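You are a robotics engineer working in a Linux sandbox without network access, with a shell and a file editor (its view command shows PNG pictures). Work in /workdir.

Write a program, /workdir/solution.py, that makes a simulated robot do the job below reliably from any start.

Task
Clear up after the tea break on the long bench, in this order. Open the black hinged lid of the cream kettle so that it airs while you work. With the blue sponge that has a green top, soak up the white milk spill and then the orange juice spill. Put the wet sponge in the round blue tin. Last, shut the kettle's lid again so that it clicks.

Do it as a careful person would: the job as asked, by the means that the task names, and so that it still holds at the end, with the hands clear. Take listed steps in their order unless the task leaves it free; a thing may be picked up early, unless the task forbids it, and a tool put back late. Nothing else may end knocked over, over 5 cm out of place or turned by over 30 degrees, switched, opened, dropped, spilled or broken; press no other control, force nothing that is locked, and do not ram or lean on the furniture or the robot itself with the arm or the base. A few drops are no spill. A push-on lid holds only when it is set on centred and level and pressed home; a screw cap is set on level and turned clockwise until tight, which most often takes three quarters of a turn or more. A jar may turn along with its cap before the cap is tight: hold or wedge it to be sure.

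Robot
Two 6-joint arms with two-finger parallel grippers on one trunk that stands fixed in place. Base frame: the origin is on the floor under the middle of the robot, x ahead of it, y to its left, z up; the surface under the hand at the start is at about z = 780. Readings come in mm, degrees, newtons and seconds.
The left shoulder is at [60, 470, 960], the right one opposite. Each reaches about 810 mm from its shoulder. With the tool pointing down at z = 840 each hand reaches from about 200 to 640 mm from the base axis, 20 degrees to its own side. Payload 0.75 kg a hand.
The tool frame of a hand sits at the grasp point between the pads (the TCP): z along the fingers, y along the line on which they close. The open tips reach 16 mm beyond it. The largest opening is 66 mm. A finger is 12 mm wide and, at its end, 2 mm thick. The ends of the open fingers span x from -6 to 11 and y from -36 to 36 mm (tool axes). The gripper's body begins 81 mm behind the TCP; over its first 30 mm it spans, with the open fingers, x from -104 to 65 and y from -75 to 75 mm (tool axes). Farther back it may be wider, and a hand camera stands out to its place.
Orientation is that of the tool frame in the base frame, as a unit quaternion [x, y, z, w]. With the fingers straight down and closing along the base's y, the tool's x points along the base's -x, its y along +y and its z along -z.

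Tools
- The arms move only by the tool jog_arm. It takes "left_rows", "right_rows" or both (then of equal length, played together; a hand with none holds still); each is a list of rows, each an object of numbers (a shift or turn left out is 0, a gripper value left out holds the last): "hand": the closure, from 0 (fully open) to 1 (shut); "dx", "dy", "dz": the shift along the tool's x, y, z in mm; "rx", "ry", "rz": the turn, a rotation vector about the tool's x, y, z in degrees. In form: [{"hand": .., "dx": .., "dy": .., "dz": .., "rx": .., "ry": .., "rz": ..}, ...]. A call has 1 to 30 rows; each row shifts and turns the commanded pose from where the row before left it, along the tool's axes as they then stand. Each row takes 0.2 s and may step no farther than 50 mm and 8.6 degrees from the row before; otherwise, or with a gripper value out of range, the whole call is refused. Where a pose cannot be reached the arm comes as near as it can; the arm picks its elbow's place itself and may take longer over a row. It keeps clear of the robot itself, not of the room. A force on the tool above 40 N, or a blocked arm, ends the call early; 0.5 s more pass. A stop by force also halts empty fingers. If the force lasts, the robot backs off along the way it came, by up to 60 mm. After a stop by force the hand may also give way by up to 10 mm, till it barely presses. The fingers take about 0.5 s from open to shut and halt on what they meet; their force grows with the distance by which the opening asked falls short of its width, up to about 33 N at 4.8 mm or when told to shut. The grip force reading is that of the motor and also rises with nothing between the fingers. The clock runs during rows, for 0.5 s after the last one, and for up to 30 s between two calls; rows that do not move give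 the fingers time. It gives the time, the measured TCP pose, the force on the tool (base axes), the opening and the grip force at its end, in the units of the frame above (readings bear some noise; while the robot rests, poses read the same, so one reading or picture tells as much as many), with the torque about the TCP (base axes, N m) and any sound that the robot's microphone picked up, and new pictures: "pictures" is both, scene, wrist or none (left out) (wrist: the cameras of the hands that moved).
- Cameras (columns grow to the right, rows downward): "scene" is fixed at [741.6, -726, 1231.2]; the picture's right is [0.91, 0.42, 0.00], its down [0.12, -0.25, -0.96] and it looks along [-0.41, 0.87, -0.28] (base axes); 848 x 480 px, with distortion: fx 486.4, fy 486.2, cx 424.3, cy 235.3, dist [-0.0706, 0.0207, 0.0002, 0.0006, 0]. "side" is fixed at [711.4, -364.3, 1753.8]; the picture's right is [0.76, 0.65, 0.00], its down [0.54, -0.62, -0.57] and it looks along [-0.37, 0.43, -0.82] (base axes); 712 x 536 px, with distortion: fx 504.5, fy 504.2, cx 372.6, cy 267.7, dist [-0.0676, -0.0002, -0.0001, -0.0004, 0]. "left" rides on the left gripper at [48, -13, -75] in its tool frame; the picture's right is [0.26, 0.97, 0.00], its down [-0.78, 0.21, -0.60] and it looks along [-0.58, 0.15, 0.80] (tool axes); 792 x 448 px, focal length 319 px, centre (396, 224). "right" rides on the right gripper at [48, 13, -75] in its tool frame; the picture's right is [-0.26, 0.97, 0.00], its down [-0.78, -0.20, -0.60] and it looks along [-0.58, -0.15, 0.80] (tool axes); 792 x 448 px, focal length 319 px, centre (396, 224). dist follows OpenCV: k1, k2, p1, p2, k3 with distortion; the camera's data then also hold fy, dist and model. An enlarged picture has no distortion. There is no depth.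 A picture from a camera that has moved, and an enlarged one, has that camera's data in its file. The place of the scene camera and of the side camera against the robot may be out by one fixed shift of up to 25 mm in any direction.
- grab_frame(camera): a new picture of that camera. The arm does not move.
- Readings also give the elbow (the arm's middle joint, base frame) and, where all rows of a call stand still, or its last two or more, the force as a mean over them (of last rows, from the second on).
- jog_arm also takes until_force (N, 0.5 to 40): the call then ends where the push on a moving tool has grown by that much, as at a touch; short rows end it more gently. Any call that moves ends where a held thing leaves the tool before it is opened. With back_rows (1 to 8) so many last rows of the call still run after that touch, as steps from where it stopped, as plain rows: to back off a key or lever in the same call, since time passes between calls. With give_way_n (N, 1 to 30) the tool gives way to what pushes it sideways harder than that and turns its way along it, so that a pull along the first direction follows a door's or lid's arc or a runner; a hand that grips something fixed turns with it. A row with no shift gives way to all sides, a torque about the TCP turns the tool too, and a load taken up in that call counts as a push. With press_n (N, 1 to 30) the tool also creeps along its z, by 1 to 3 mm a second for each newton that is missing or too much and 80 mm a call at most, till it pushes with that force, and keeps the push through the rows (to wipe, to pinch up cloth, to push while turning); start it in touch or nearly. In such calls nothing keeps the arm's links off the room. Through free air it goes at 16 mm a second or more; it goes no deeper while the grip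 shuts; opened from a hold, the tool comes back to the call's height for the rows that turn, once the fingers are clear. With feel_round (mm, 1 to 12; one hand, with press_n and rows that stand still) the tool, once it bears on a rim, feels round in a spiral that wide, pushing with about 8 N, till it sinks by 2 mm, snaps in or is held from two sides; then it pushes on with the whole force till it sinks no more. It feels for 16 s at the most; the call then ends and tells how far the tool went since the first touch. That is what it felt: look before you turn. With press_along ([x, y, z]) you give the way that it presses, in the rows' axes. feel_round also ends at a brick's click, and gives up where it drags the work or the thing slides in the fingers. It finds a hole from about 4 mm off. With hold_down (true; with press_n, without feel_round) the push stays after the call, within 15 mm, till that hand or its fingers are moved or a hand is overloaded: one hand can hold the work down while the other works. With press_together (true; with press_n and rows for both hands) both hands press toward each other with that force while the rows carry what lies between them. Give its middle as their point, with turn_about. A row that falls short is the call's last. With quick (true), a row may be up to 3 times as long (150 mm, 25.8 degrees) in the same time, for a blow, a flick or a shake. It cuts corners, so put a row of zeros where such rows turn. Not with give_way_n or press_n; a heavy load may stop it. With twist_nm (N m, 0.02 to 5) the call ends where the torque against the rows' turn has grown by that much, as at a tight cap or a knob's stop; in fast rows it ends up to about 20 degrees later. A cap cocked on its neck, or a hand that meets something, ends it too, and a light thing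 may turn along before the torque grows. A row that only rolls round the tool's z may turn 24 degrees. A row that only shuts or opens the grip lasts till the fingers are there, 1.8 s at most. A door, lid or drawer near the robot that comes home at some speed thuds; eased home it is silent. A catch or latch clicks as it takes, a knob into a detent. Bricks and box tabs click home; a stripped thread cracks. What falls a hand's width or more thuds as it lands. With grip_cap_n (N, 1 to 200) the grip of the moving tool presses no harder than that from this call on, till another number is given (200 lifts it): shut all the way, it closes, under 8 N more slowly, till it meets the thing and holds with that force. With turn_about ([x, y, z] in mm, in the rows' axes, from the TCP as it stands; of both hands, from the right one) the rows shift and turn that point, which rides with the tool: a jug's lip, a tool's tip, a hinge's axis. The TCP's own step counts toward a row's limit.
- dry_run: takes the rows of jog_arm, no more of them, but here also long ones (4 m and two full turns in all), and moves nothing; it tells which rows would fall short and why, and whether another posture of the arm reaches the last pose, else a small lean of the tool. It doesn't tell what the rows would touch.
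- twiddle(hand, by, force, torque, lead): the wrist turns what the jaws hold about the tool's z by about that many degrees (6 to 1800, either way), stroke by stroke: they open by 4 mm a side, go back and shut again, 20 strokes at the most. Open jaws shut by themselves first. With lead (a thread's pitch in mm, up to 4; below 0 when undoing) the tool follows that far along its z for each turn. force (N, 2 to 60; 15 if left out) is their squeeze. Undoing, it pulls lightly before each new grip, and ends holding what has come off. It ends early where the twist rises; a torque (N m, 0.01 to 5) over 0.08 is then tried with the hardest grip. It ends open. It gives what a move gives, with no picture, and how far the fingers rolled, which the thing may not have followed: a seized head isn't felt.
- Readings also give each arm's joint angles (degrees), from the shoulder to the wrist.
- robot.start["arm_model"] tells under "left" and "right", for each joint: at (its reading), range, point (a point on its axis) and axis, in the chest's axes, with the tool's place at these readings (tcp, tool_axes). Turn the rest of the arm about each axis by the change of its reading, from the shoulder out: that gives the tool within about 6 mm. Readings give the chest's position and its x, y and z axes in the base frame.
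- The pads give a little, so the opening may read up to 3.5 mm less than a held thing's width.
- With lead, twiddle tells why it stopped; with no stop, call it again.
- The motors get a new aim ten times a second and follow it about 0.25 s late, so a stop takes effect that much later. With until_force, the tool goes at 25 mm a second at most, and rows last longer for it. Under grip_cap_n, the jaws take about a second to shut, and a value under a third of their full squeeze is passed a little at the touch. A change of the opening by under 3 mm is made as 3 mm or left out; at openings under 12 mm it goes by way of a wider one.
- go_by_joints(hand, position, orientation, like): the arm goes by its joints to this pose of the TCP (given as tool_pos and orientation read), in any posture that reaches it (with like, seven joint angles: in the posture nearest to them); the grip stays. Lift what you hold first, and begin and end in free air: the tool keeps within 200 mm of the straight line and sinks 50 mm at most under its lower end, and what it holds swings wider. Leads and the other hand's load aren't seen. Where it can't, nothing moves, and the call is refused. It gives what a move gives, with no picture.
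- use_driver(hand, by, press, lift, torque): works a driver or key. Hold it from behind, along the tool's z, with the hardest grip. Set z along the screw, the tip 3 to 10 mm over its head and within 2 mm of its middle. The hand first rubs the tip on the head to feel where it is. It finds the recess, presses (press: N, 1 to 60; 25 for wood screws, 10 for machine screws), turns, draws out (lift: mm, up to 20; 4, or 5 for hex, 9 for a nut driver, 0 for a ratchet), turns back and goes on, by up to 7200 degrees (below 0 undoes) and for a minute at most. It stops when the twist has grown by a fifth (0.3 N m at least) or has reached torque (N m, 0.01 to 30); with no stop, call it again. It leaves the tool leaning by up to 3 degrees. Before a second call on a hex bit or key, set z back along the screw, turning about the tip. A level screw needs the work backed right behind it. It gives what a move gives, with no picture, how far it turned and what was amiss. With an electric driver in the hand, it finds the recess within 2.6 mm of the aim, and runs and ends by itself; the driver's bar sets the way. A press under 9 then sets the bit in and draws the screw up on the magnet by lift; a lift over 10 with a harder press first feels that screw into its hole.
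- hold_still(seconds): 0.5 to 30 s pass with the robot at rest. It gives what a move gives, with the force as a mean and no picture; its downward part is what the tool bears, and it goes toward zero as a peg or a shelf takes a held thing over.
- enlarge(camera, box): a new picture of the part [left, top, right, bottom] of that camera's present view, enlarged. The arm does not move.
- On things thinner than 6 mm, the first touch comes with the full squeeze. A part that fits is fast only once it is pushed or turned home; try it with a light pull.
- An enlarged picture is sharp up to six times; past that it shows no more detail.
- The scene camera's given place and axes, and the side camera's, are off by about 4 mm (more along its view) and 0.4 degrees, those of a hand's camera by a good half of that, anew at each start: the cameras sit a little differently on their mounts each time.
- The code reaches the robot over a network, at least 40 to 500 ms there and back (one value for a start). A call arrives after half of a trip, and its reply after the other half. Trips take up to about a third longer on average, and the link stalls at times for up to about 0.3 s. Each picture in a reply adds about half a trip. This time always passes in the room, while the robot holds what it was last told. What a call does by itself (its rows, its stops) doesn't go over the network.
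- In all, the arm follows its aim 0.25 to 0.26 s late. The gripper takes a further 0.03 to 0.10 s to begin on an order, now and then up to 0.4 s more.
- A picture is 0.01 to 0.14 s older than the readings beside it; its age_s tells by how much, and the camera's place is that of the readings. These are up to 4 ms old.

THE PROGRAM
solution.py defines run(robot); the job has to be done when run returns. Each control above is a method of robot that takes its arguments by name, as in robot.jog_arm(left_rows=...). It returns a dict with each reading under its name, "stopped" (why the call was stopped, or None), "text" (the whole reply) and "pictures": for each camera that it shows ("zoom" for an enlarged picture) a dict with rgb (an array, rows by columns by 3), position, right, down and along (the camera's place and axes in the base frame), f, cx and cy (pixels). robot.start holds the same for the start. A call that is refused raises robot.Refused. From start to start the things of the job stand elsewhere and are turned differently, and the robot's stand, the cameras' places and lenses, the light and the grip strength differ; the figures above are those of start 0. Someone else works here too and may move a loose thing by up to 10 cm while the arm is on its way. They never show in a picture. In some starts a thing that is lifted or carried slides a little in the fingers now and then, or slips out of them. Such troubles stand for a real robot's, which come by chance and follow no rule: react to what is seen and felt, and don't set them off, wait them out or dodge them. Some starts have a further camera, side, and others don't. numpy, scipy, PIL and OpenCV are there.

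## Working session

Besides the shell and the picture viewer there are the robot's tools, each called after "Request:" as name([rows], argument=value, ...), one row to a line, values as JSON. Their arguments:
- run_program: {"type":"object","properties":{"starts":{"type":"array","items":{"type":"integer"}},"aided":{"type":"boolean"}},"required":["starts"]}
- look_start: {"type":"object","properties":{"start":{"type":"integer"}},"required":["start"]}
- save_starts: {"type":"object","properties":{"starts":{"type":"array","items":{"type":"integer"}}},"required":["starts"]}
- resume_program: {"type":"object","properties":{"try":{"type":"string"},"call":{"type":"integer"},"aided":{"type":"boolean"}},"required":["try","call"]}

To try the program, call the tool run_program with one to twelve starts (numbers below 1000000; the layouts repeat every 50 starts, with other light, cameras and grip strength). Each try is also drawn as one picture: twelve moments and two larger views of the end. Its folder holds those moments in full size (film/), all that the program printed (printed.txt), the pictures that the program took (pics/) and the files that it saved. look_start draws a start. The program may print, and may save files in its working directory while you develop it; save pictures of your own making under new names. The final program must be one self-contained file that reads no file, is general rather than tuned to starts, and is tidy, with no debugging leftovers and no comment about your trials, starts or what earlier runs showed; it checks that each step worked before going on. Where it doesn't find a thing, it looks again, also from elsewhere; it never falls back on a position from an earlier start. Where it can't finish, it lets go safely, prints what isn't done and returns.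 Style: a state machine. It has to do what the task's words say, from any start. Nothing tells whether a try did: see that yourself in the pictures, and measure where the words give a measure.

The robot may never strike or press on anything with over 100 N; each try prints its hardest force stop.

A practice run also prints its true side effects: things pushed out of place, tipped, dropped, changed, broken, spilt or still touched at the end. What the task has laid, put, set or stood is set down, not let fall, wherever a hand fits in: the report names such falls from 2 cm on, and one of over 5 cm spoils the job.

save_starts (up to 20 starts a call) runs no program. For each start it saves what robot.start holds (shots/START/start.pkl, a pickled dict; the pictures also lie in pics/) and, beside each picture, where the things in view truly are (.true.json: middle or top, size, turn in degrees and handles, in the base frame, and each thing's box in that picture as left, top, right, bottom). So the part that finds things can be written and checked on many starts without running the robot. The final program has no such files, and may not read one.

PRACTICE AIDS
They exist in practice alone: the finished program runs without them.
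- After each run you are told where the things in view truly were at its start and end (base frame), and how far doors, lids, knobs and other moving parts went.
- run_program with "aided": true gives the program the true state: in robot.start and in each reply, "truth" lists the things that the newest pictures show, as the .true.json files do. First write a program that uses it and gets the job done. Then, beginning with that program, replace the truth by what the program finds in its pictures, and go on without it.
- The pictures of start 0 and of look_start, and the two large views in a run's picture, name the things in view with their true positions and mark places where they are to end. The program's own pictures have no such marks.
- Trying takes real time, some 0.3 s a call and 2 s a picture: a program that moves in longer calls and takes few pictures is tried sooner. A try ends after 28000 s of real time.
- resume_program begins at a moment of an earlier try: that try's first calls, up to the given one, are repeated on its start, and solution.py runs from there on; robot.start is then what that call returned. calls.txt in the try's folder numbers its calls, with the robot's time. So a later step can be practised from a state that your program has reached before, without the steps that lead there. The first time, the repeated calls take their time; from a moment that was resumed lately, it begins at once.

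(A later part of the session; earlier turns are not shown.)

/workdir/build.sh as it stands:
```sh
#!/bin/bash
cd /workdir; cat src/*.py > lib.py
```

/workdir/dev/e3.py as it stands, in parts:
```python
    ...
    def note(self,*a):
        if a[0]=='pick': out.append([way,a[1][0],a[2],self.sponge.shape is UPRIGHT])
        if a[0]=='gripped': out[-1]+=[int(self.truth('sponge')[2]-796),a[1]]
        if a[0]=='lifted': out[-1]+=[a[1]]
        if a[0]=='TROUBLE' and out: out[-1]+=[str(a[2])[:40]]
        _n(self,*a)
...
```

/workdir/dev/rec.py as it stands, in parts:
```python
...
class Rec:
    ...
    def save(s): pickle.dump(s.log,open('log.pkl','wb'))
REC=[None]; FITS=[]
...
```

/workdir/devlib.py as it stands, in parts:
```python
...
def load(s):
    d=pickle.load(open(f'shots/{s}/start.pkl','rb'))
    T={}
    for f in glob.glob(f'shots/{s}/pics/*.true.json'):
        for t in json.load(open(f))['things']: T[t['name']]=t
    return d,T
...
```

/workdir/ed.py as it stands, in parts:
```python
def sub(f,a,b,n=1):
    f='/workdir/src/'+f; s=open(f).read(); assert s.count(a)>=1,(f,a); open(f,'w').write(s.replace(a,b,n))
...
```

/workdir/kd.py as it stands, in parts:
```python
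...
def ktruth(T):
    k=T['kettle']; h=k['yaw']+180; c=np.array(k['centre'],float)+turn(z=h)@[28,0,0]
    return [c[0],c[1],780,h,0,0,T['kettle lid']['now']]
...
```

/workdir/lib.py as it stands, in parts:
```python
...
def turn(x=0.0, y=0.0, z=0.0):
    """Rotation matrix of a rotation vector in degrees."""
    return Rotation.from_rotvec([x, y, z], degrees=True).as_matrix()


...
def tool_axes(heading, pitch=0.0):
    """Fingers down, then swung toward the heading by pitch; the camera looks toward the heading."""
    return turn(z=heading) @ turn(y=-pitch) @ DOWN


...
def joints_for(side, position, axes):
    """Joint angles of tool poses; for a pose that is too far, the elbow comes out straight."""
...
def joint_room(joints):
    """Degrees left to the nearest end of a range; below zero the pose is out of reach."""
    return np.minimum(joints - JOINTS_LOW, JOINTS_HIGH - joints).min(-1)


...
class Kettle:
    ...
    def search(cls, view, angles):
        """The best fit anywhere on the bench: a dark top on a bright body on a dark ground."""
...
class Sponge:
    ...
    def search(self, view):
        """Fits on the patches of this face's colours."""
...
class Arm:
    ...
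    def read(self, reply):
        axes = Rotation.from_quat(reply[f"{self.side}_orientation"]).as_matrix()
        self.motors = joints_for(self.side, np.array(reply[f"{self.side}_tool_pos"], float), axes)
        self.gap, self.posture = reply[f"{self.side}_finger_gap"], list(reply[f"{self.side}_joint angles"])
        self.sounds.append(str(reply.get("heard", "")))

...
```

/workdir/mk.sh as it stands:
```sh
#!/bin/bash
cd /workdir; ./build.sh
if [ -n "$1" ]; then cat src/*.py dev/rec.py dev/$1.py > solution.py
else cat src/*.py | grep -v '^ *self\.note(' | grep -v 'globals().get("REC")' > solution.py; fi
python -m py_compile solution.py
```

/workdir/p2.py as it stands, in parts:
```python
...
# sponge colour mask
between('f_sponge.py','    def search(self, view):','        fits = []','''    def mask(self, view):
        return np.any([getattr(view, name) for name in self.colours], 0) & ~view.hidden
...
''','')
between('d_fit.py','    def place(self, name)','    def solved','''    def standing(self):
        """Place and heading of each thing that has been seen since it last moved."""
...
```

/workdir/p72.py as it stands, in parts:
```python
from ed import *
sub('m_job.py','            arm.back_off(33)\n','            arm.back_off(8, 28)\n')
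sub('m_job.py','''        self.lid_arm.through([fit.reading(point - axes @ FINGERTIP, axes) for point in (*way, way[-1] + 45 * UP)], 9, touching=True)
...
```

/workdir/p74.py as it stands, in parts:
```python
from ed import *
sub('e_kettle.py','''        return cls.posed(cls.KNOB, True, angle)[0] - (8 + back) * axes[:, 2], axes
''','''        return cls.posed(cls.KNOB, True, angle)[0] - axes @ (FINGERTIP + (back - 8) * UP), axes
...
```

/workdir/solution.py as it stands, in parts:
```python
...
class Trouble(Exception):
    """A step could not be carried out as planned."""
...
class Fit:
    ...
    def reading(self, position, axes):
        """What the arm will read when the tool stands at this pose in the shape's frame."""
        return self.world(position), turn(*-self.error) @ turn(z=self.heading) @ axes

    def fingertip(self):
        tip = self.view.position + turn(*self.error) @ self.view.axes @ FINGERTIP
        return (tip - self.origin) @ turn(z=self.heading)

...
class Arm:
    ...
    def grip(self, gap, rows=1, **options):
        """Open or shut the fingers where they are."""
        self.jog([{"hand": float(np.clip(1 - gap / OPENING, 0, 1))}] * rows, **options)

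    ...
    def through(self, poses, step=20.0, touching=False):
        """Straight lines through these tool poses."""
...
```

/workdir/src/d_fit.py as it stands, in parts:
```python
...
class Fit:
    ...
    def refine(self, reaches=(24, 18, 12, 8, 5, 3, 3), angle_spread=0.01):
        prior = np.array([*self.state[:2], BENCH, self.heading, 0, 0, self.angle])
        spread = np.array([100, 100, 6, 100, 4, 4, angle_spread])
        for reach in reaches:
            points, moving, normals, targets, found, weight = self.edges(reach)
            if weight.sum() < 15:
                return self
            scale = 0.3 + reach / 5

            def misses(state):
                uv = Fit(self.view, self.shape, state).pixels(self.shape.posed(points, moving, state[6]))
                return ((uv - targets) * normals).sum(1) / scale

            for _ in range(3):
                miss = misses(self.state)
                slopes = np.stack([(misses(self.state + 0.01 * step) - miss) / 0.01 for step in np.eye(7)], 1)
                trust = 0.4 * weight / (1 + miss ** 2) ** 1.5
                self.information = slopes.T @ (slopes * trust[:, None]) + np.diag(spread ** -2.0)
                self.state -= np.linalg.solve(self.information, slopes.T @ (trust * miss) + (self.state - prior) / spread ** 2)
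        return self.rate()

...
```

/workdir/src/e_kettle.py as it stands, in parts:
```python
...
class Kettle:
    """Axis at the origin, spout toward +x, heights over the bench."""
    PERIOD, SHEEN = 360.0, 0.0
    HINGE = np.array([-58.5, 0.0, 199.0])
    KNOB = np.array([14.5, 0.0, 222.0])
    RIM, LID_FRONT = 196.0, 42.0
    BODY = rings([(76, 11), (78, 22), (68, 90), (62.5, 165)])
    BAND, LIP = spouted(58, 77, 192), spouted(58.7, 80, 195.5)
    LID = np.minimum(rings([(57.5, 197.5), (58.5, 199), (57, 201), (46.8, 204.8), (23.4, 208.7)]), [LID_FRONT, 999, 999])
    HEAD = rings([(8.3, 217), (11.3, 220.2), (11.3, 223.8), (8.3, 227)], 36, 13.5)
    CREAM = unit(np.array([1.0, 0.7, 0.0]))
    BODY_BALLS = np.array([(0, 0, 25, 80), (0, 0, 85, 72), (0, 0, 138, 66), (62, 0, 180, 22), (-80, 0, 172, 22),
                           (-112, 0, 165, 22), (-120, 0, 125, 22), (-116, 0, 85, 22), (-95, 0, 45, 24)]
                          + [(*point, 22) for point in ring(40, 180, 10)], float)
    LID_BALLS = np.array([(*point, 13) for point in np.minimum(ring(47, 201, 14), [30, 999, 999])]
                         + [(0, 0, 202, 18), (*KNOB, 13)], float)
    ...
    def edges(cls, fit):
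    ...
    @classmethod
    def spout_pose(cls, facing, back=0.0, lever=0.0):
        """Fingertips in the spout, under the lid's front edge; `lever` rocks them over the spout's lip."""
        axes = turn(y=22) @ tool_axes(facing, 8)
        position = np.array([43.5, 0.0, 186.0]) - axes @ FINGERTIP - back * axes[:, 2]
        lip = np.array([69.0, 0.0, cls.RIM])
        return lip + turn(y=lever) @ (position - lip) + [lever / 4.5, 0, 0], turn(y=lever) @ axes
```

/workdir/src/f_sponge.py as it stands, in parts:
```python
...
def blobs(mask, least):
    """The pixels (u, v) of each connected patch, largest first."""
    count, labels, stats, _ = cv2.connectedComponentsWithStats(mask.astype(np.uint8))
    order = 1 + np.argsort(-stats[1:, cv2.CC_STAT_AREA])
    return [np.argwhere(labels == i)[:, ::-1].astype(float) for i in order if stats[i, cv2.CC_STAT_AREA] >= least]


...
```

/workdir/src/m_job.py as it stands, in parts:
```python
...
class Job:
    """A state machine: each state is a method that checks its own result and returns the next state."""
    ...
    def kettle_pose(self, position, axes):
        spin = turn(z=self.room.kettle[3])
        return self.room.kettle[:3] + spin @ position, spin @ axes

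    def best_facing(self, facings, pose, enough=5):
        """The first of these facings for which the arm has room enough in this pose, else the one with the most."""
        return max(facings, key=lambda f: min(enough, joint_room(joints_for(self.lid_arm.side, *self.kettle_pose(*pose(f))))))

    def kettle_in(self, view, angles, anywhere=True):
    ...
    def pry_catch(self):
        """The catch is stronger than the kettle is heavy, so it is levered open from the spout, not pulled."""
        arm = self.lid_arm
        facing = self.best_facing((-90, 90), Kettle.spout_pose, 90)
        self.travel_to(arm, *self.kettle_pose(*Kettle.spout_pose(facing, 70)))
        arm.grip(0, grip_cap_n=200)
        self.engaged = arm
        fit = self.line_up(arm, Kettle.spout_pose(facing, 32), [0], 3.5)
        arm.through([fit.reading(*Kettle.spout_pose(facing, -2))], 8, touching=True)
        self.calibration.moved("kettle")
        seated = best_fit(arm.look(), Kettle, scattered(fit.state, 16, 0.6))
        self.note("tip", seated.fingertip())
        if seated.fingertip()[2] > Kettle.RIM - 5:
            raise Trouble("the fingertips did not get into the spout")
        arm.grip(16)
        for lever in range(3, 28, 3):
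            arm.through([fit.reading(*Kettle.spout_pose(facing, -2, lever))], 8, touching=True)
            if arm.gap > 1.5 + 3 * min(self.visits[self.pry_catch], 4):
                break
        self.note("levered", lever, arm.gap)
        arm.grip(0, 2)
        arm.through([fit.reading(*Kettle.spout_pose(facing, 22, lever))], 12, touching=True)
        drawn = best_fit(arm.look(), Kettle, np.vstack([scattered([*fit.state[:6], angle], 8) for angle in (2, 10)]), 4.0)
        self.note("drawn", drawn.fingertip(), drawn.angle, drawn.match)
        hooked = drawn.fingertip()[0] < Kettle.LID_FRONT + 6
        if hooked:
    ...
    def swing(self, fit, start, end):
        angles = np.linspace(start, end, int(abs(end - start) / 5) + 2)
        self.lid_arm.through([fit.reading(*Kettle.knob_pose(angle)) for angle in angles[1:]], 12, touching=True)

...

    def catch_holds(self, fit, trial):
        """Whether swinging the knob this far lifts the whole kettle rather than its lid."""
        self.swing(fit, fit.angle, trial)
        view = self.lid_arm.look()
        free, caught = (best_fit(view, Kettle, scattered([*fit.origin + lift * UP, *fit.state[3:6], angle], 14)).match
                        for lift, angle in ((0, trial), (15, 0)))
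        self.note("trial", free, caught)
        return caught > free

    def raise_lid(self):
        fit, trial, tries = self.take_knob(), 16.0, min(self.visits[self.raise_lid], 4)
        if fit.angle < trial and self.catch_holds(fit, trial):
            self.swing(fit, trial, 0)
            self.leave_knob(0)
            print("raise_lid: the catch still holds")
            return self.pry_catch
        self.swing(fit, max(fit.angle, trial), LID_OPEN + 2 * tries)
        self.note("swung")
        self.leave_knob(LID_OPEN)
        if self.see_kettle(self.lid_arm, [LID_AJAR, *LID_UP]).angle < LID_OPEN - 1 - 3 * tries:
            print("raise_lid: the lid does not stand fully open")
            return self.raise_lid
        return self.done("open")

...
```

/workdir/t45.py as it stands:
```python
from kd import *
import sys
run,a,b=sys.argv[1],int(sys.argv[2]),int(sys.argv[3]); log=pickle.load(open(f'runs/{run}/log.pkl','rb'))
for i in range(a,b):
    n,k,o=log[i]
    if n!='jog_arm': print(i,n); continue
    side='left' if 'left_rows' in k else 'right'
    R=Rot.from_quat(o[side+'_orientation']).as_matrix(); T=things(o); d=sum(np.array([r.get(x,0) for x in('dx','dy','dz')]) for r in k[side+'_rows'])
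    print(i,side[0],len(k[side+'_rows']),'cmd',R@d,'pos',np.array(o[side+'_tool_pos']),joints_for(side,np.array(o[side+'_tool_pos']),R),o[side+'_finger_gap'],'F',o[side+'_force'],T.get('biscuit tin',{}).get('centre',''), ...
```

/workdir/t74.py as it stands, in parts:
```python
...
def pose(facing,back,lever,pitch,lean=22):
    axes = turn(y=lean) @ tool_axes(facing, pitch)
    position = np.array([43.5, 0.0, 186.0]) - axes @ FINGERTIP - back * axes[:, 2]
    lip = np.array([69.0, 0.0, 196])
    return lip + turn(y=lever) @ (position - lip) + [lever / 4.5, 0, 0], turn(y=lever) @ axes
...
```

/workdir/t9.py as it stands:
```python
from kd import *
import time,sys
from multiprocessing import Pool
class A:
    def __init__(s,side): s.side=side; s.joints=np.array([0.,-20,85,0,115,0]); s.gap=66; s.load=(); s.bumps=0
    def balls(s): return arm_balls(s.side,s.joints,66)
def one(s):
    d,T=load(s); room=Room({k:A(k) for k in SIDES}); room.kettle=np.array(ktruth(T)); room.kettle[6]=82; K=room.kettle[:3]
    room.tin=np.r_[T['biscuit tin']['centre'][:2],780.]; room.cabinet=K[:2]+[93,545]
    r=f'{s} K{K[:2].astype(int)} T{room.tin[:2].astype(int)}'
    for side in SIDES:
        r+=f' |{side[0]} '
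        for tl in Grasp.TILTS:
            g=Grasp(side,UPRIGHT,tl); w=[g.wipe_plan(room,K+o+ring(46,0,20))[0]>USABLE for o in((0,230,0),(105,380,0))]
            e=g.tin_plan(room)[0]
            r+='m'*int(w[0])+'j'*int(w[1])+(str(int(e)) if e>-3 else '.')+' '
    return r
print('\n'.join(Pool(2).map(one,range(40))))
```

```bash
cd /workdir && cat > p75.py <<'E'
from ed import *
sub('e_kettle.py','''    def spout_pose(cls, facing, back=0.0, lever=0.0):
        """Fingertips in the spout, under the lid's front edge; `lever` rocks them over the spout's lip."""
        axes = turn(y=22) @ tool_axes(facing, 8)
''','''    def spout_pose(cls, stance, back=0.0, lever=0.0):
        """Fingertips in the spout, under the lid's front edge; `lever` rocks them over the spout's lip.
        The stance is the hand's heading and its lean across the spout."""
        axes = turn(y=22) @ tool_axes(*stance)
''')
sub('m_job.py','''    def best_facing(self, facings, pose, enough=5):
        """The first of these facings for which the arm has room enough in this pose, else the one with the most."""
        return max(facings, key=lambda f: min(enough, joint_room(joints_for(self.lid_arm.side, *self.kettle_pose(*pose(f))))))
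''','''    def first_in_reach(self, choices, pose):
        """The first choice whose pose leaves the arm room enough, else the one that leaves it the most."""
        return max(choices, key=lambda c: min(5, joint_room(joints_for(self.lid_arm.side, *self.kettle_pose(*pose(c))))))
''')
sub('m_job.py','''        facing = self.best_facing((-90, 90), Kettle.spout_pose, 90)
''','''        stance = self.first_in_reach(product((-90, 90), (8, 14, 20, 26)), lambda stance: Kettle.spout_pose(stance, 30, 9))
        self.note("stance", stance)
''')
s=open('src/m_job.py').read()
s=s.replace('Kettle.spout_pose(facing','Kettle.spout_pose(stance').replace('self.best_facing(','self.first_in_reach(')
s=s.replace('def catch_holds(self, fit, trial)','def catch_holds(self, fit, ajar)').replace('self.swing(fit, fit.angle, trial)','self.swing(fit, fit.angle, ajar)').replace('((0, trial), (15, 0))','((0, ajar), (15, 0))')
s=s.replace('fit, trial, tries =','fit, ajar, tries =').replace('fit.angle < trial and self.catch_holds(fit, trial)','fit.angle < ajar and self.catch_holds(fit, ajar)').replace('self.swing(fit, trial, 0)','self.swing(fit, ajar, 0)').replace('max(fit.angle, trial)','max(fit.angle, ajar)')
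open('src/m_job.py','w').write(s)
sub('f_sponge.py','    count, labels, stats, _ =','    _, labels, stats, _ =')
sub('d_fit.py','points, moving, normals, targets, found, weight = self.edges(reach)','points, moving, normals, targets, _, weight = self.edges(reach)')
E
PYTHONPATH=. python p75.py; grep -n "trial" src/*.py; cat dev/d2.py; cat > dev/d4.py <<'E'


def run(robot):
    r = REC[0] = Rec(robot)
    job = r.job = Job(r)
    job.todo = ["open"]
    lean = (14, 20, 26)[int(abs(robot.start["right_tool_pos"][0]) * 10 + abs(robot.start["left_tool_pos"][1]) * 10) % 3]
    job.first_in_reach = lambda choices, pose: (-90, lean)
    print("lean", lean)
    try:
        job.run()
    finally:
        r.save()
E
cat dev/rec.py | head -60
```

```text
src/m_job.py:278:        self.note("trial", free, caught)
def run(robot):
    r=REC[0]=Rec(robot); r.job=Job(r)
    try: r.job.run()
    finally: r.save()


# ================================================================ development only
import pickle, time, traceback
np.set_printoptions(precision=1, suppress=True, linewidth=200)
class Rec:
    def __init__(s, robot):
        s.r=robot; s.start=robot.start; s.Refused=robot.Refused; s.log=[('start',{},robot.start)]; s.T={}; s.clock=0; s.take(robot.start)
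    def take(s,o):
        tr=o.get('truth')
        if isinstance(tr,dict): tr=tr.get('things',tr)
        s.T.update({t['name']:t for t in tr or []}); s.clock=o.get('clock',s.clock)
    def __getattr__(s,name):
        def f(**k):
            o=getattr(s.r,name)(**k); s.log.append((name,k,o)); s.take(o); return o
        return f
    def save(s): pickle.dump(s.log,open('log.pkl','wb'))
REC=[None]; FITS=[]
def short(*a): return ' '.join(f'{x:.2f}' if isinstance(x,float) else str(x) for x in a).replace('. ',' ').replace('.]',']').replace('  ',' ').replace('[ ','[')
def _note(self,*a):
    r=REC[0]; T=r.T; ex=''
    if 'kettle lid' in T and 'kettle' in T:
        if 'k0' not in r.__dict__: r.k0=np.array(T['kettle']['centre'])
        ex=short('| lid',T['kettle lid']['now'],np.array(T['kettle']['centre'])-r.k0,round(T['kettle']['yaw']+90))
    if ex==r.__dict__.get('ex'): ex=''
    else: r.ex=ex
    open('notes.txt','a').write(f'[{len(r.log)-1}] {r.clock:.0f}s '+short(*a)+' '+ex+'\n')
Job.note=_note
_ki=Job.kettle_in
def _kettle_in(self,view,angles,**k):
    f=_ki(self,view,angles,**k); FITS.append((len(REC[0].log)-1,None if f is None else (f.state.copy(),f.match,f.count)))
    open('fits.txt','a').write(short(len(REC[0].log)-1,*(['none'] if f is None else [f.state,f.match,f.count,'tip',f.fingertip()]))+'\n')
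    return f
Job.kettle_in=_kettle_in

Job.truth=lambda self,n: np.array(REC[0].T[n]['centre']) if n in REC[0].T else ''
_ts=Job.take_stock
def _take_stock(self,view):
    _ts(self,view); K=self.room.kettle[:2]; f=lambda p: None if p is None else (p[:2]-K).round().astype(int)
    self.note('stock',view.arm.side[0],{k:f(v.mean(0)) for k,v in self.spills.items()},'T',f(self.room.tin),'S',f(self.room.sponge),'C',f(self.room.cabinet))
Job.take_stock=_take_stock
_sh=short
def short(*a): return _sh(*a).replace('array(','').replace('])',']').replace("'",'').replace('  ',' ')
def _held(self):
    if 'sponge' not in REC[0].T: return ''
    a=self.arms[self.grasp.side]; return (self.truth('sponge')-a.position)@a.axes-self.grasp.middle
Job.held=_held
```

```bash
cd /workdir && ./mk.sh d4 && cp solution.py sol_048.py && tail -14 solution.py
```

```text
Job.held=_held


def run(robot):
    r = REC[0] = Rec(robot)
    job = r.job = Job(r)
    job.todo = ["open"]
    lean = (14, 20, 26)[int(abs(robot.start["right_tool_pos"][0]) * 10 + abs(robot.start["left_tool_pos"][1]) * 10) % 3]
    job.first_in_reach = lambda choices, pose: (-90, lean)
    print("lean", lean)
    try:
        job.run()
    finally:
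        r.save()
```

Request:
run_program(starts=[1005,1023,1055,1020,1028,1073,1024,1002,1105])

```text
start 1005: the program ran to its end; ended at 87 s after 39 calls; force stops 0; side effects: none; picture: runs/048_start1005/film.png
truly, at the start (base frame, mm): kettle lid middle [330.0, -154.0, 979.0], turned to -0.0 degrees (shut 0.0, open 82.0); sponge middle [301.0, 214.0, 796.0]; biscuit tin middle [575.0, -58.0, 822.0], turned -117.0 degrees; kettle middle [330.0, -182.0, 878.0], turned -90.0 degrees; kettle switch middle [233.0, -206.0, 802.0], turned to -0.0 degrees (shut 0.0, open 14.0); yellow pot middle [350.0, -340.0, 830.0], turned 180.0 degrees
truly, at the end (base frame, mm): kettle lid middle [331.0, -203.0, 1036.0], turned to 81.8 degrees (shut 0.0, open 82.0); sponge middle [301.0, 214.0, 796.0]; biscuit tin middle [575.0, -58.0, 822.0], turned -117.0 degrees; yellow pot middle [350.0, -340.0, 830.0], turned 180.0 degrees; old television middle [623.0, 740.0, 1272.0], turned -90.0 degrees
truly, parts that move: kettle lid turns from 0 (shut) to 82 (open) degrees: -0 at the start, -0 to 81.8 on the way, 81.8 at the end; kettle switch turns from 0 (shut) to 14 (open) degrees: -0 at the start, -0 to -0 on the way, 0 at the end
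lean 26
All done.

start 1023: the program ran to its end; ended at 113 s after 47 calls; force stops 0; side effects: none; picture: runs/048_start1023/film.png
truly, at the start (base frame, mm): kettle lid middle [330.0, -154.0, 979.0], turned to -0.0 degrees (shut 0.0, open 82.0); sponge middle [270.0, 195.0, 796.0]; biscuit tin middle [595.0, -111.0, 822.0], turned 15.0 degrees; kettle middle [330.0, -182.0, 878.0], turned -90.0 degrees; kettle switch middle [233.0, -206.0, 802.0], turned to -0.0 degrees (shut 0.0, open 14.0); yellow pot middle [350.0, -340.0, 830.0], turned 180.0 degrees
truly, at the end (base frame, mm): kettle lid middle [330.0, -216.0, 1036.0], turned to 81.9 degrees (shut 0.0, open 82.0); sponge middle [270.0, 195.0, 796.0]; biscuit tin middle [595.0, -111.0, 822.0], turned 15.0 degrees; yellow pot middle [350.0, -340.0, 830.0], turned 180.0 degrees; old television middle [623.0, 740.0, 1272.0], turned -90.0 degrees
truly, parts that move: kettle lid turns from 0 (shut) to 82 (open) degrees: -0 at the start, -0 to 81.9 on the way, 81.9 at the end; kettle switch turns from 0 (shut) to 14 (open) degrees: -0 at the start, -0 to -0 on the way, 0 at the end
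lean 14
pry_catch: the right arm stopped in row 4 (right hand): the held thing left the tool; the commanded pose is now the measured one
All done.

start 1055: the program ran to its end; ended at 132 s after 49 calls; force stops 0; side effects: none; picture: runs/048_start1055/film.png
truly, at the start (base frame, mm): kettle lid middle [330.0, -154.0, 979.0], turned to -0.0 degrees (shut 0.0, open 82.0); sponge middle [301.0, 214.0, 796.0]; biscuit tin middle [575.0, -58.0, 822.0], turned -117.0 degrees; kettle middle [330.0, -182.0, 878.0], turned -90.0 degrees; kettle switch middle [233.0, -206.0, 802.0], turned to -0.0 degrees (shut 0.0, open 14.0); yellow pot middle [350.0, -340.0, 830.0], turned 180.0 degrees
truly, at the end (base frame, mm): kettle lid middle [330.0, -214.0, 1036.0], turned to 82.0 degrees (shut 0.0, open 82.0); sponge middle [301.0, 214.0, 796.0]; biscuit tin middle [575.0, -58.0, 822.0], turned -117.0 degrees; yellow pot middle [350.0, -340.0, 830.0], turned 180.0 degrees; old television middle [623.0, 740.0, 1272.0], turned -90.0 degrees
truly, parts that move: kettle lid turns from 0 (shut) to 82 (open) degrees: -0 at the start, -0 to 82 on the way, 82 at the end; kettle switch turns from 0 (shut) to 14 (open) degrees: -0 at the start, -0 to -0 on the way, 0 at the end
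lean 14
pry_catch: the right arm stopped in row 4 (right hand): the held thing left the tool; the commanded pose is now the measured one
All done.

start 1020: the program ran to its end; ended at 85 s after 29 calls; force stops 0; side effects: none; picture: runs/048_start1020/film.png
truly, at the start (base frame, mm): kettle lid middle [380.0, -204.0, 979.0], turned to -0.0 degrees (shut 0.0, open 82.0); sponge middle [305.0, 221.0, 796.0]; biscuit tin middle [636.0, -104.0, 822.0], turned -98.0 degrees; kettle middle [380.0, -232.0, 878.0], turned -90.0 degrees; kettle switch middle [283.0, -256.0, 802.0], turned to -0.0 degrees (shut 0.0, open 14.0); yellow pot middle [400.0, -390.0, 830.0], turned 180.0 degrees; old television middle [673.0, 690.0, 1272.0], turned -90.0 degrees
truly, at the end (base frame, mm): kettle lid middle [381.0, -254.0, 1036.0], turned to 82.0 degrees (shut 0.0, open 82.0); sponge middle [305.0, 221.0, 796.0]; biscuit tin middle [636.0, -104.0, 822.0], turned -98.0 degrees; yellow pot middle [400.0, -390.0, 830.0], turned 180.0 degrees; kettle middle [380.0, -232.0, 878.0], turned -89.0 degrees; old television middle [673.0, 690.0, 1272.0], turned -90.0 degrees; kettle switch middle [284.0, -258.0, 802.0], turned to 0.0 degrees (shut 0.0, open 14.0)
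truly, parts that move: kettle lid turns from 0 (shut) to 82 (open) degrees: -0 at the start, -0 to 82 on the way, 82 at the end; kettle switch turns from 0 (shut) to 14 (open) degrees: -0 at the start, -0 to -0 on the way, 0 at the end
lean 14
All done.

start 1028: the program ran to its end; ended at 74 s after 30 calls; force stops 0; side effects: none; picture: runs/048_start1028/film.png
truly, at the start (base frame, mm): kettle lid middle [431.0, -253.0, 979.0], turned to -0.0 degrees (shut 0.0, open 82.0); sponge middle [337.0, 177.0, 796.0]; biscuit tin middle [681.0, -94.0, 822.0], turned -150.0 degrees; kettle middle [430.0, -281.0, 878.0], turned -90.0 degrees; kettle switch middle [333.0, -305.0, 802.0], turned to -0.0 degrees (shut 0.0, open 14.0)
truly, at the end (base frame, mm): kettle lid middle [432.0, -304.0, 1036.0], turned to 81.9 degrees (shut 0.0, open 82.0); sponge middle [337.0, 177.0, 796.0]; biscuit tin middle [681.0, -94.0, 822.0], turned -150.0 degrees; yellow pot middle [450.0, -440.0, 830.0], turned -180.0 degrees; kettle switch middle [334.0, -307.0, 802.0], turned to 0.0 degrees (shut 0.0, open 14.0); kettle middle [431.0, -282.0, 878.0], turned -90.0 degrees
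truly, parts that move: kettle lid turns from 0 (shut) to 82 (open) degrees: -0 at the start, -0 to 82 on the way, 81.9 at the end; kettle switch turns from 0 (shut) to 14 (open) degrees: -0 at the start, -0 to -0 on the way, 0 at the end
lean 20
All done.

start 1073: the program ran to its end; ended at 85 s after 36 calls; force stops 0; side effects: none; picture: runs/048_start1073/film.png
truly, at the start (base frame, mm): kettle lid middle [330.0, -154.0, 979.0], turned to -0.0 degrees (shut 0.0, open 82.0); sponge middle [270.0, 195.0, 796.0]; biscuit tin middle [595.0, -111.0, 822.0], turned 15.0 degrees; kettle middle [330.0, -182.0, 878.0], turned -90.0 degrees; kettle switch middle [233.0, -206.0, 802.0], turned to -0.0 degrees (shut 0.0, open 14.0); yellow pot middle [350.0, -340.0, 830.0], turned 180.0 degrees
truly, at the end (base frame, mm): kettle lid middle [331.0, -204.0, 1036.0], turned to 81.7 degrees (shut 0.0, open 82.0); sponge middle [270.0, 195.0, 796.0]; biscuit tin middle [595.0, -111.0, 822.0], turned 15.0 degrees; yellow pot middle [350.0, -340.0, 830.0], turned 180.0 degrees; old television middle [623.0, 740.0, 1272.0], turned -90.0 degrees
truly, parts that move: kettle lid turns from 0 (shut) to 82 (open) degrees: -0 at the start, -0 to 81.7 on the way, 81.7 at the end; kettle switch turns from 0 (shut) to 14 (open) degrees: -0 at the start, -0 to -0 on the way, 0 at the end
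lean 20
All done.

start 1024: the program ran to its end; ended at 78 s after 32 calls; force stops 0; side effects: none; picture: runs/048_start1024/film.png
truly, at the start (base frame, mm): kettle lid middle [380.0, -204.0, 979.0], turned to -0.0 degrees (shut 0.0, open 82.0); sponge middle [296.0, 162.0, 796.0]; biscuit tin middle [617.0, -155.0, 822.0], turned 1.0 degrees; kettle middle [380.0, -232.0, 878.0], turned -90.0 degrees; kettle switch middle [283.0, -256.0, 802.0], turned to -0.0 degrees (shut 0.0, open 14.0); yellow pot middle [400.0, -390.0, 830.0], turned 180.0 degrees; old television middle [673.0, 690.0, 1272.0], turned -90.0 degrees
truly, at the end (base frame, mm): kettle lid middle [381.0, -254.0, 1036.0], turned to 82.0 degrees (shut 0.0, open 82.0); sponge middle [296.0, 162.0, 796.0]; biscuit tin middle [617.0, -155.0, 822.0], turned 1.0 degrees; yellow pot middle [400.0, -390.0, 830.0], turned 180.0 degrees; kettle middle [380.0, -233.0, 878.0], turned -89.0 degrees; old television middle [673.0, 690.0, 1272.0], turned -90.0 degrees; kettle switch middle [284.0, -258.0, 802.0], turned to 0.0 degrees (shut 0.0, open 14.0)
truly, parts that move: kettle lid turns from 0 (shut) to 82 (open) degrees: -0 at the start, -0 to 82 on the way, 82 at the end; kettle switch turns from 0 (shut) to 14 (open) degrees: -0 at the start, -0 to -0 on the way, 0 at the end
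lean 20
All done.

start 1002: the program ran to its end; ended at 83 s after 40 calls; force stops 0; side effects: none; picture: runs/048_start1002/film.png
truly, at the start (base frame, mm): kettle lid middle [380.0, -304.0, 979.0], turned to -0.0 degrees (shut 0.0, open 82.0); sponge middle [293.0, 196.0, 796.0]; biscuit tin middle [615.0, -114.0, 822.0], turned 87.0 degrees; kettle middle [380.0, -332.0, 878.0], turned -90.0 degrees; kettle switch middle [283.0, -356.0, 802.0], turned to -0.0 degrees (shut 0.0, open 14.0); old television middle [673.0, 590.0, 1272.0], turned -90.0 degrees
truly, at the end (base frame, mm): kettle lid middle [383.0, -355.0, 1036.0], turned to 82.0 degrees (shut 0.0, open 82.0); sponge middle [293.0, 196.0, 796.0]; biscuit tin middle [615.0, -114.0, 822.0], turned 87.0 degrees; yellow pot middle [400.0, -490.0, 830.0], turned 180.0 degrees; kettle middle [382.0, -333.0, 878.0], turned -89.0 degrees; old television middle [673.0, 590.0, 1272.0], turned -90.0 degrees; kettle switch middle [286.0, -359.0, 802.0], turned to 0.0 degrees (shut 0.0, open 14.0)
truly, parts that move: kettle lid turns from 0 (shut) to 82 (open) degrees: -0 at the start, -0 to 82 on the way, 82 at the end; kettle switch turns from 0 (shut) to 14 (open) degrees: -0 at the start, -0 to -0 on the way, 0 at the end
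lean 26
All done.

start 1105: the program ran to its end; ended at 93 s after 36 calls; force stops 0; side effects: none; picture: runs/048_start1105/film.png
truly, at the start (base frame, mm): kettle lid middle [330.0, -154.0, 979.0], turned to -0.0 degrees (shut 0.0, open 82.0); sponge middle [301.0, 214.0, 796.0]; biscuit tin middle [575.0, -58.0, 822.0], turned -117.0 degrees; kettle middle [330.0, -182.0, 878.0], turned -90.0 degrees; kettle switch middle [233.0, -206.0, 802.0], turned to -0.0 degrees (shut 0.0, open 14.0); yellow pot middle [350.0, -340.0, 830.0], turned 180.0 degrees
truly, at the end (base frame, mm): kettle lid middle [331.0, -204.0, 1036.0], turned to 81.8 degrees (shut 0.0, open 82.0); sponge middle [301.0, 214.0, 796.0]; biscuit tin middle [575.0, -58.0, 822.0], turned -117.0 degrees; yellow pot middle [350.0, -340.0, 830.0], turned 180.0 degrees; old television middle [623.0, 740.0, 1272.0], turned -90.0 degrees
truly, parts that move: kettle lid turns from 0 (shut) to 82 (open) degrees: -0 at the start, -0 to 81.8 on the way, 81.8 at the end; kettle switch turns from 0 (shut) to 14 (open) degrees: -0 at the start, -0 to -0 on the way, 0 at the end
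lean 26
All done.
```

```bash
cd /workdir; for s in 1023 1055; do cut -c1-170 runs/048_start$s/notes.txt; done; for s in 1005 1105 1002 1028 1073 1024 1020; do grep -E "tip|levered|drawn" runs/048_start$s/notes.txt | cut -d' ' -f3- | tr '\n' '|'; echo; done; python t45.py 048_start1023 7 28 | cut -c1-170; python t45.py 048_start1055 7 24 | cut -c1-170
```

```text
[0] 0s stance (-90, 14) 
[4] 12s cal kettle r 0.27 [-0.9 2.5] 
[6] 16s cal kettle r 0.12 [-1.3 -0.7] 
[8] 20s tip [44 -0.1 187.4] 
[10] 28s levered 3 15.60 
[12] 31s TROUBLE pry_catch the right arm stopped in row 4 (right hand): the held thing left the tool; the commanded pose is now the measured one  
[17] 38s stance (-90, 14) 
[20] 50s cal kettle r 0.18 [-0.6 -1.4] 
[22] 53s cal kettle r 0.46 [-1.2 -2.5] 
[24] 57s tip [43.4 2 190.1] 
[26] 65s levered 3 8.40 
[29] 69s drawn [53.8 1.8 204.8] 2.42 0.80 
[36] 84s cal kettle r 0.02 [0.2 0.4] 
[39] 91s knob 23.20 2.98 
[41] 94s trial 0.80 0.63 
[42] 98s swung 
[0] 0s stance (-90, 14) 
[4] 15s cal kettle r 0.18 [-1.3 -0.4] 
[7] 20s cal kettle r 0.17 [-0.6 -0.8] 
[9] 24s tip [44.7 0.1 187.8] 
[11] 33s levered 3 15.40 
[13] 36s TROUBLE pry_catch the right arm stopped in row 4 (right hand): the held thing left the tool; the commanded pose is now the measured one  
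[18] 46s stance (-90, 14) 
[21] 57s cal kettle r 0.26 [-1.3 -1.5] 
[23] 61s cal kettle r 1.43 [-0.9 -0.2] 
[25] 65s cal kettle r 0.64 [-0.6 -0.3] 
[27] 70s tip [45.5 1.2 187.8] 
[29] 79s levered 3 7.60 
[32] 83s drawn [54 2 207.2] 2.22 0.74 
[39] 101s cal kettle r 0.00 [0.3 0.3] 
[41] 108s knob 23.20 2.72 
[43] 111s trial 0.81 0.67 
[44] 116s swung 
tip [42.5 3 189.9] |levered 9 8.80 |drawn [57.4 13.5 204.7] 2.05 0.67 |
tip [41.6 1.6 189.2] |levered 3 7.80 |drawn [53.5 9.3 203.4] 2.14 0.69 |
tip [41.6 3.3 189.3] |levered 9 9.10 |drawn [53.7 13.4 210.1] 2.51 0.74 |
tip [43.7 -0.2 187.8] |levered 6 7.00 |drawn [53.9 8.8 206.4] 1.91 0.74 |
tip [41 7.5 187.9] |levered 6 8.80 |drawn [55.4 6.1 208.5] 1.70 0.73 |
tip [41.9 1 187.7] |levered 6 9.00 |drawn [53.8 7.6 207.1] 2.45 0.76 |
tip [43.6 -0.5 186.7] |levered 6 9.60 |drawn [54.6 2.5 208.8] 2.07 0.79 |
7 r 6 cmd [  7.3 -12.7 -31.7] pos [ 335.1 -103.5  988.8] [ 64.1  29.9  65.7 -26.4  99.6  61.3] 0.0 F [8.9, 20.6, 4.8]   
8 r 1 cmd [0. 0. 0.] pos [ 335.3 -103.8  988.6] [ 64.1  29.8  65.8 -26.4  99.5  61.3] 0.0 F [9.2, 18.7, 3.1]   
9 r 1 cmd [0. 0. 0.] pos [ 334.  -103.   996.8] [ 64.2  28.9  65.5 -26.1  99.7  61.9] 7.6 F [0.6, 5.4, 3.8]   
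10 r 4 cmd [ -0.9   4.5 -11.7] pos [ 333.  -100.2  995.1] [ 64.9  31.7  62.2 -27.8 103.3  59.8] 15.6 F [-7.9, -14.7, 2.9]   
11 r 2 cmd [0. 0. 0.] pos [ 334.7 -100.2  992.9] [ 64.9  32.1  62.1 -28.3 103.2  59.8] 4.8 F [-1.4, -4.6, 6.3]   
12 r 4 cmd [-6.7  9.5 21. ] pos [ 329.2  -93.3 1006.1] [ 65.6  33.6  56.9 -28.  107.5  59.4] 0.0 F [2.4, 4.6, 0.4]   STOP
13 r 2 cmd [-8.7 14.2 24.7] pos [ 320.8  -80.9 1035.4] [ 67.   36.4  46.5 -29.  114.9  57. ] 0.0 F [-8.5, -22.7, -7.9]   
14 r 5 cmd [-3.5 -8.5 45.1] pos [ 318.4  -84.2 1065.7] [ 67.1  33.1  45.6 -29.  115.2  56.9] 0.0 F [5.8, 14.8, 1.6]   
15 r 9 cmd [ -50.1 -137.6  103.3] pos [ 290.2 -177.6 1228.2] [ 48.    0.9  56.9   7.4 106.6  83.6] 0.0 F [9.1, 11.8, 15.6]   
16 r 1 cmd [0. 0. 0.] pos [ 290.2 -177.7 1228.2] [ 47.9   0.8  57.    7.6 106.5  83.6] 66.0 F [6.0, 8.0, 7.3]   
17 r 1 cmd [0. 0. 0.] pos [ 290.1 -177.8 1228.3] [ 47.9   0.8  57.    7.6 106.5  83.7] 66.0 F [5.5, 7.7, 7.1]   
18 r 9 cmd [  30.    14.1 -204.4] pos [ 316.4  -83.7 1052.9] [ 66.5  34.2  45.9 -26.8 115.6  57.8] 66.0 F [-8.8, -22.3, -9.4]   
19 r 1 cmd [0. 0. 0.] pos [ 317.1  -82.7 1051.7] [ 66.6  34.5  45.7 -27.2 115.5  57.8] 0.0 F [5.3, 9.3, 5.7]   
20 r 1 cmd [0. 0. 0.] pos [ 317.1  -82.7 1051.5] [ 66.6  34.5  45.8 -27.2 115.4  57.7] 0.0 F [3.5, 7.8, 6.3]   
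21 r 4 cmd [  9.4 -22.4 -22.1] pos [ 326.7 -100.6 1017.4] [ 64.9  29.4  60.9 -26.2 104.8  59.4] 0.0 F [10.2, 21.5, 3.7]   
22 r 1 cmd [0. 0. 0.] pos [ 326.6 -100.8 1017.4] [ 64.9  29.3  61.1 -26.1 104.6  59.5] 0.0 F [9.8, 21.4, 4.5]   
23 r 6 cmd [  8.8 -14.2 -31.6] pos [ 332.  -114.1  991.4] [ 63.7  26.1  70.9 -25.8  96.4  62.4] 0.0 F [6.3, 18.1, 5.6]   
24 r 1 cmd [0. 0. 0.] pos [ 331.9 -114.2  991.4] [ 63.7  26.2  70.8 -25.7  96.5  62.6] 0.0 F [5.9, 18.7, 5.4]   
25 r 1 cmd [0. 0. 0.] pos [ 330.1 -115.1  996.1] [ 63.8  25.5  71.  -25.7  96.8  63.4] 6.8 F [1.0, 12.8, 6.8]   
26 r 4 cmd [ -0.2   4.7 -10.8] pos [ 329.8 -114.   997.5] [ 64.4  28.4  67.1 -27.3 101.6  62.1] 8.4 F [-12.0, -14.0, 7.8]   
27 r 2 cmd [0. 0. 0.] pos [ 332.4 -113.6  991.6] [ 64.2  29.1  67.1 -27.3 101.1  61.4] 0.0 F [-6.1, -10.1, 2.1]   
7 r 1 cmd [0. 0. 0.] pos [ 319.4  -85.3 1013.3] [ 65.8  30.1  59.6 -23.9 103.3  58.4] 0.0 F [2.9, 5.8, 4.1]   
8 r 6 cmd [ 11.6 -13.1 -19.5] pos [329.8 -96.6 984. ] [ 64.   29.1  66.7 -23.4  97.1  60.8] 0.0 F [9.9, 22.7, 5.4]   
9 r 1 cmd [0. 0. 0.] pos [329.8 -96.7 983.9] [ 64.   29.1  66.7 -23.4  97.1  60.9] 0.0 F [9.4, 21.1, 3.8]   
10 r 1 cmd [0. 0. 0.] pos [328.3 -95.9 991.9] [ 64.2  28.   66.8 -23.3  96.9  61.7] 8.1 F [1.3, 8.6, 5.1]   
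11 r 4 cmd [ -0.7   4.  -12.2] pos [327.6 -93.2 989.2] [ 64.9  31.1  63.1 -25.  100.9  59.1] 15.4 F [-9.7, -19.5, 1.4]   
12 r 2 cmd [0. 0. 0.] pos [328.3 -92.4 987.9] [ 65.   31.6  62.7 -25.3 101.2  59.3] 4.8 F [-7.8, -16.0, 0.3]   
13 r 4 cmd [-6.1  9.7 21.1] pos [ 324.7  -86.2 1001. ] [ 65.6  33.2  57.5 -25.3 105.5  58.9] 0.0 F [-0.2, -0.1, 0.4]   STOP
14 r 2 cmd [-7.9 14.1 23.9] pos [ 317.2  -74.7 1028.3] [ 66.9  35.6  48.3 -26.2 112.1  57.2] 0.0 F [-10.3, -26.5, -10.3]   
15 r 5 cmd [-3.6 -8.5 44.7] pos [ 314.9  -78.2 1057.4] [ 67.   32.4  47.6 -26.3 112.5  57. ] 0.0 F [4.7, 10.1, 0.6]   
16 r 9 cmd [  43.1 -116.3   28. ] pos [ 341.9 -185.5 1155. ] [ 34.5  13.6  56.6  24.2 113.3  29.1] 0.0 F [17.7, 13.3, 12.8]   
17 r 1 cmd [0. 0. 0.] pos [ 341.8 -185.6 1155.2] [ 34.4  13.6  56.6  24.4 113.4  28.9] 66.0 F [-2.8, -3.1, -2.3]   
18 r 1 cmd [0. 0. 0.] pos [ 341.8 -185.6 1155.2] [ 34.4  13.6  56.6  24.4 113.4  28.9] 66.0 F [-2.8, -1.6, -3.1]   
19 r 9 cmd [  26.3   65.4 -141.5] pos [ 309.   -77.3 1046.2] [ 67.2  31.4  51.  -24.3 110.3  57.3] 66.0 F [-8.7, -19.7, -6.2]   
20 r 1 cmd [0. 0. 0.] pos [ 309.5  -76.6 1046.2] [ 67.2  31.5  50.8 -24.3 110.3  57.4] 0.0 F [-6.1, -17.6, -6.6]   
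21 r 1 cmd [0. 0. 0.] pos [ 309.5  -76.4 1046.3] [ 67.2  31.6  50.7 -24.3 110.3  57.4] 0.0 F [-6.2, -16.0, -4.6]   
22 r 4 cmd [  8.7 -23.7 -20.1] pos [ 318.5  -94.1 1013.4] [ 65.6  27.2  64.4 -24.2 100.5  58.9] 0.0 F [9.7, 23.5, 5.5]   
23 r 1 cmd [0. 0. 0.] pos [ 318.7  -94.4 1012.9] [ 65.6  27.1  64.5 -24.2 100.4  58.9] 0.0 F [9.4, 22.6, 5.0]   
```

```bash
cd /workdir && cat > t75.py <<'E'
import glob,re,pickle,numpy as np,os
rows=[]
for d in sorted(glob.glob('runs/04[4-8]_*')):
    L=open(d+'/notes.txt').read(); m=re.search(r'\[(\d+)\] \d+s tip \[(.*?)\]',L); n=int(m.group(1))
    lv=re.search(r'\[(\d+)\] \d+s levered (\d+) ([\d.]+)',L); st=re.search(r'stance \(-90, (\d+)',L)
    log=pickle.load(open(d+'/log.pkl','rb')); a,b=log[n][2],log[n+1][2]; k=int(lv.group(1))
    gaps=[log[i][2]['right_finger_gap'] for i in range(n+1,k+2)]
    rows.append((int(d.split('start')[1])%50, d[5:].replace('start',''), st.group(1) if st else 8, m.group(2), round(b['right_tool_pos'][2]-a['right_tool_pos'][2],1), gaps, round(a['right_joint angles'][3])))
    del log
for r in sorted(rows,key=lambda r:-r[4])[:26]: print(*r)
print(np.percentile([r[4] for r in rows],[10,50,75,90]),len(rows))
E
python t75.py
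```

```text
23 048_1023 14 44 -0.1 187.4 8.2 [7.6, 15.6, 4.8] 66
5 048_1055 14 44.7 0.1 187.8 8.0 [8.1, 15.4, 4.8] 67
5 045_355 8 45 -0 188.4 1.3 [2.3, 2.8, 9.7, 0.0] 60
28 045_378 8 43.6 -1.2 186  0.9 [0.0, 0.0, 9.6, 0.0] 68
23 047_71523 8 44.3 0.4 186.9 0.9 [0.0, 0.3, 9.2, 0.0] 60
20 044_320 8 44 0.1 186.5 0.8 [0.0, 0.0, 9.0, 0.0] 68
23 046_250123 8 43.2 -0.5 186.6 0.7 [0.0, 6.8, 0.0] 61
28 044_328 8 43.3 0.8 186  0.6 [0.0, 8.0, 0.0] 69
8 047_340008 8 42.6 -0.3 186.5 0.6 [0.0, 0.0, 8.2, 0.0] 100
10 045_360 8 44.2 -0.8 186.8 0.5 [0.0, 0.0, 8.5, 0.0] 102
21 045_371 8 43.6 -1.2 186.2 0.5 [0.0, 0.0, 9.2, 0.0] 69
17 047_881467 8 43.1 0 185.7 0.5 [0.0, 0.0, 7.2, 0.0] 99
5 048_1005 26 42.5 3 189.9 0.5 [0.0, 0.0, 0.1, 8.8, 0.0] 78
0 044_300 8 43.2 0.1 185.9 0.4 [0.0, 4.8, 0.0] 81
35 046_412735 8 43.7 -0.5 186.3 0.4 [0.0, 6.8, 0.0] 89
12 046_58012 8 42.8 0.1 185.9 0.4 [0.0, 4.6, 0.0] 91
13 046_999913 8 43.5 0.8 186.5 0.4 [0.0, 0.0, 1.9, 9.0, 0.0] 90
16 044_316 8 43.2 -0.3 185.9 0.3 [0.0, 0.0, 9.9, 0.0] 65
21 044_321 8 43.2 1.3 186.1 0.3 [0.0, 0.0, 6.9, 0.0] 70
36 044_336 8 43.6 -1.7 186.5 0.3 [0.0, 0.0, 7.4, 0.0] 91
37 044_337 8 43.6 -0.8 185.7 0.3 [0.0, 0.0, 7.6, 0.0] 92
20 045_370 8 43.1 -0.5 185.8 0.3 [0.0, 0.0, 9.4, 0.0] 68
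26 047_150026 8 42.8 -1.2 185.7 0.3 [0.0, 0.0, 7.9, 0.0] 70
5 047_204405 8 42.8 0.9 185.9 0.3 [0.0, 0.0, 4.9, 0.0] 64
22 047_26022 8 43.2 2 186.3 0.3 [0.0, 0.0, 9.0, 0.0] 71
36 047_482036 8 42.8 -1 185.8 0.3 [0.0, 0.0, 7.3, 0.0] 92
[0.1  0.3  0.4  0.74] 57
```

```bash
cd /workdir && cat > p76.py <<'E'
from ed import *
sub('e_kettle.py','''    RIM, LID_FRONT = 196.0, 42.0
''','''    RIM, LID_FRONT = 196.0, 42.0
    SPOUT_FLOOR = np.array([43.5, 0.0, 186.0])
''')
sub('e_kettle.py','position = np.array([43.5, 0.0, 186.0]) - axes','position = cls.SPOUT_FLOOR - axes')
sub('m_job.py','''        if seated.fingertip()[2] > Kettle.RIM - 5:
            raise Trouble("the fingertips did not get into the spout")
        arm.grip(16)
        for lever in range(3, 28, 3):
            arm.through([fit.reading(*Kettle.spout_pose(stance, -2, lever))], 8, touching=True)
''','''        short = seated.fingertip()[2] - Kettle.SPOUT_FLOOR[2]
        if short > 5:
            raise Trouble("the fingertips did not get into the spout")
        depth = 2 if short < 1 else 5
        if depth > 2:
            arm.through([fit.reading(*Kettle.spout_pose(stance, -depth))], 8, touching=True)
        arm.grip(16)
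        for lever in range(3, 28, 3):
            arm.through([fit.reading(*Kettle.spout_pose(stance, -depth, lever))], 8, touching=True)
''')
E
PYTHONPATH=. python p76.py; sed -i 's/(14, 20, 26)\[/(14, 14, 20)[/' dev/d4.py; ./mk.sh d4; cp solution.py sol_049.py; python - <<'E'
exec(open('/workdir/t9.py').read().split('def one')[0])
print([s for s in range(40) if ktruth(load(s)[1])[1]>-170])
E
```

```text
[5, 7, 9, 16, 23, 29]
```

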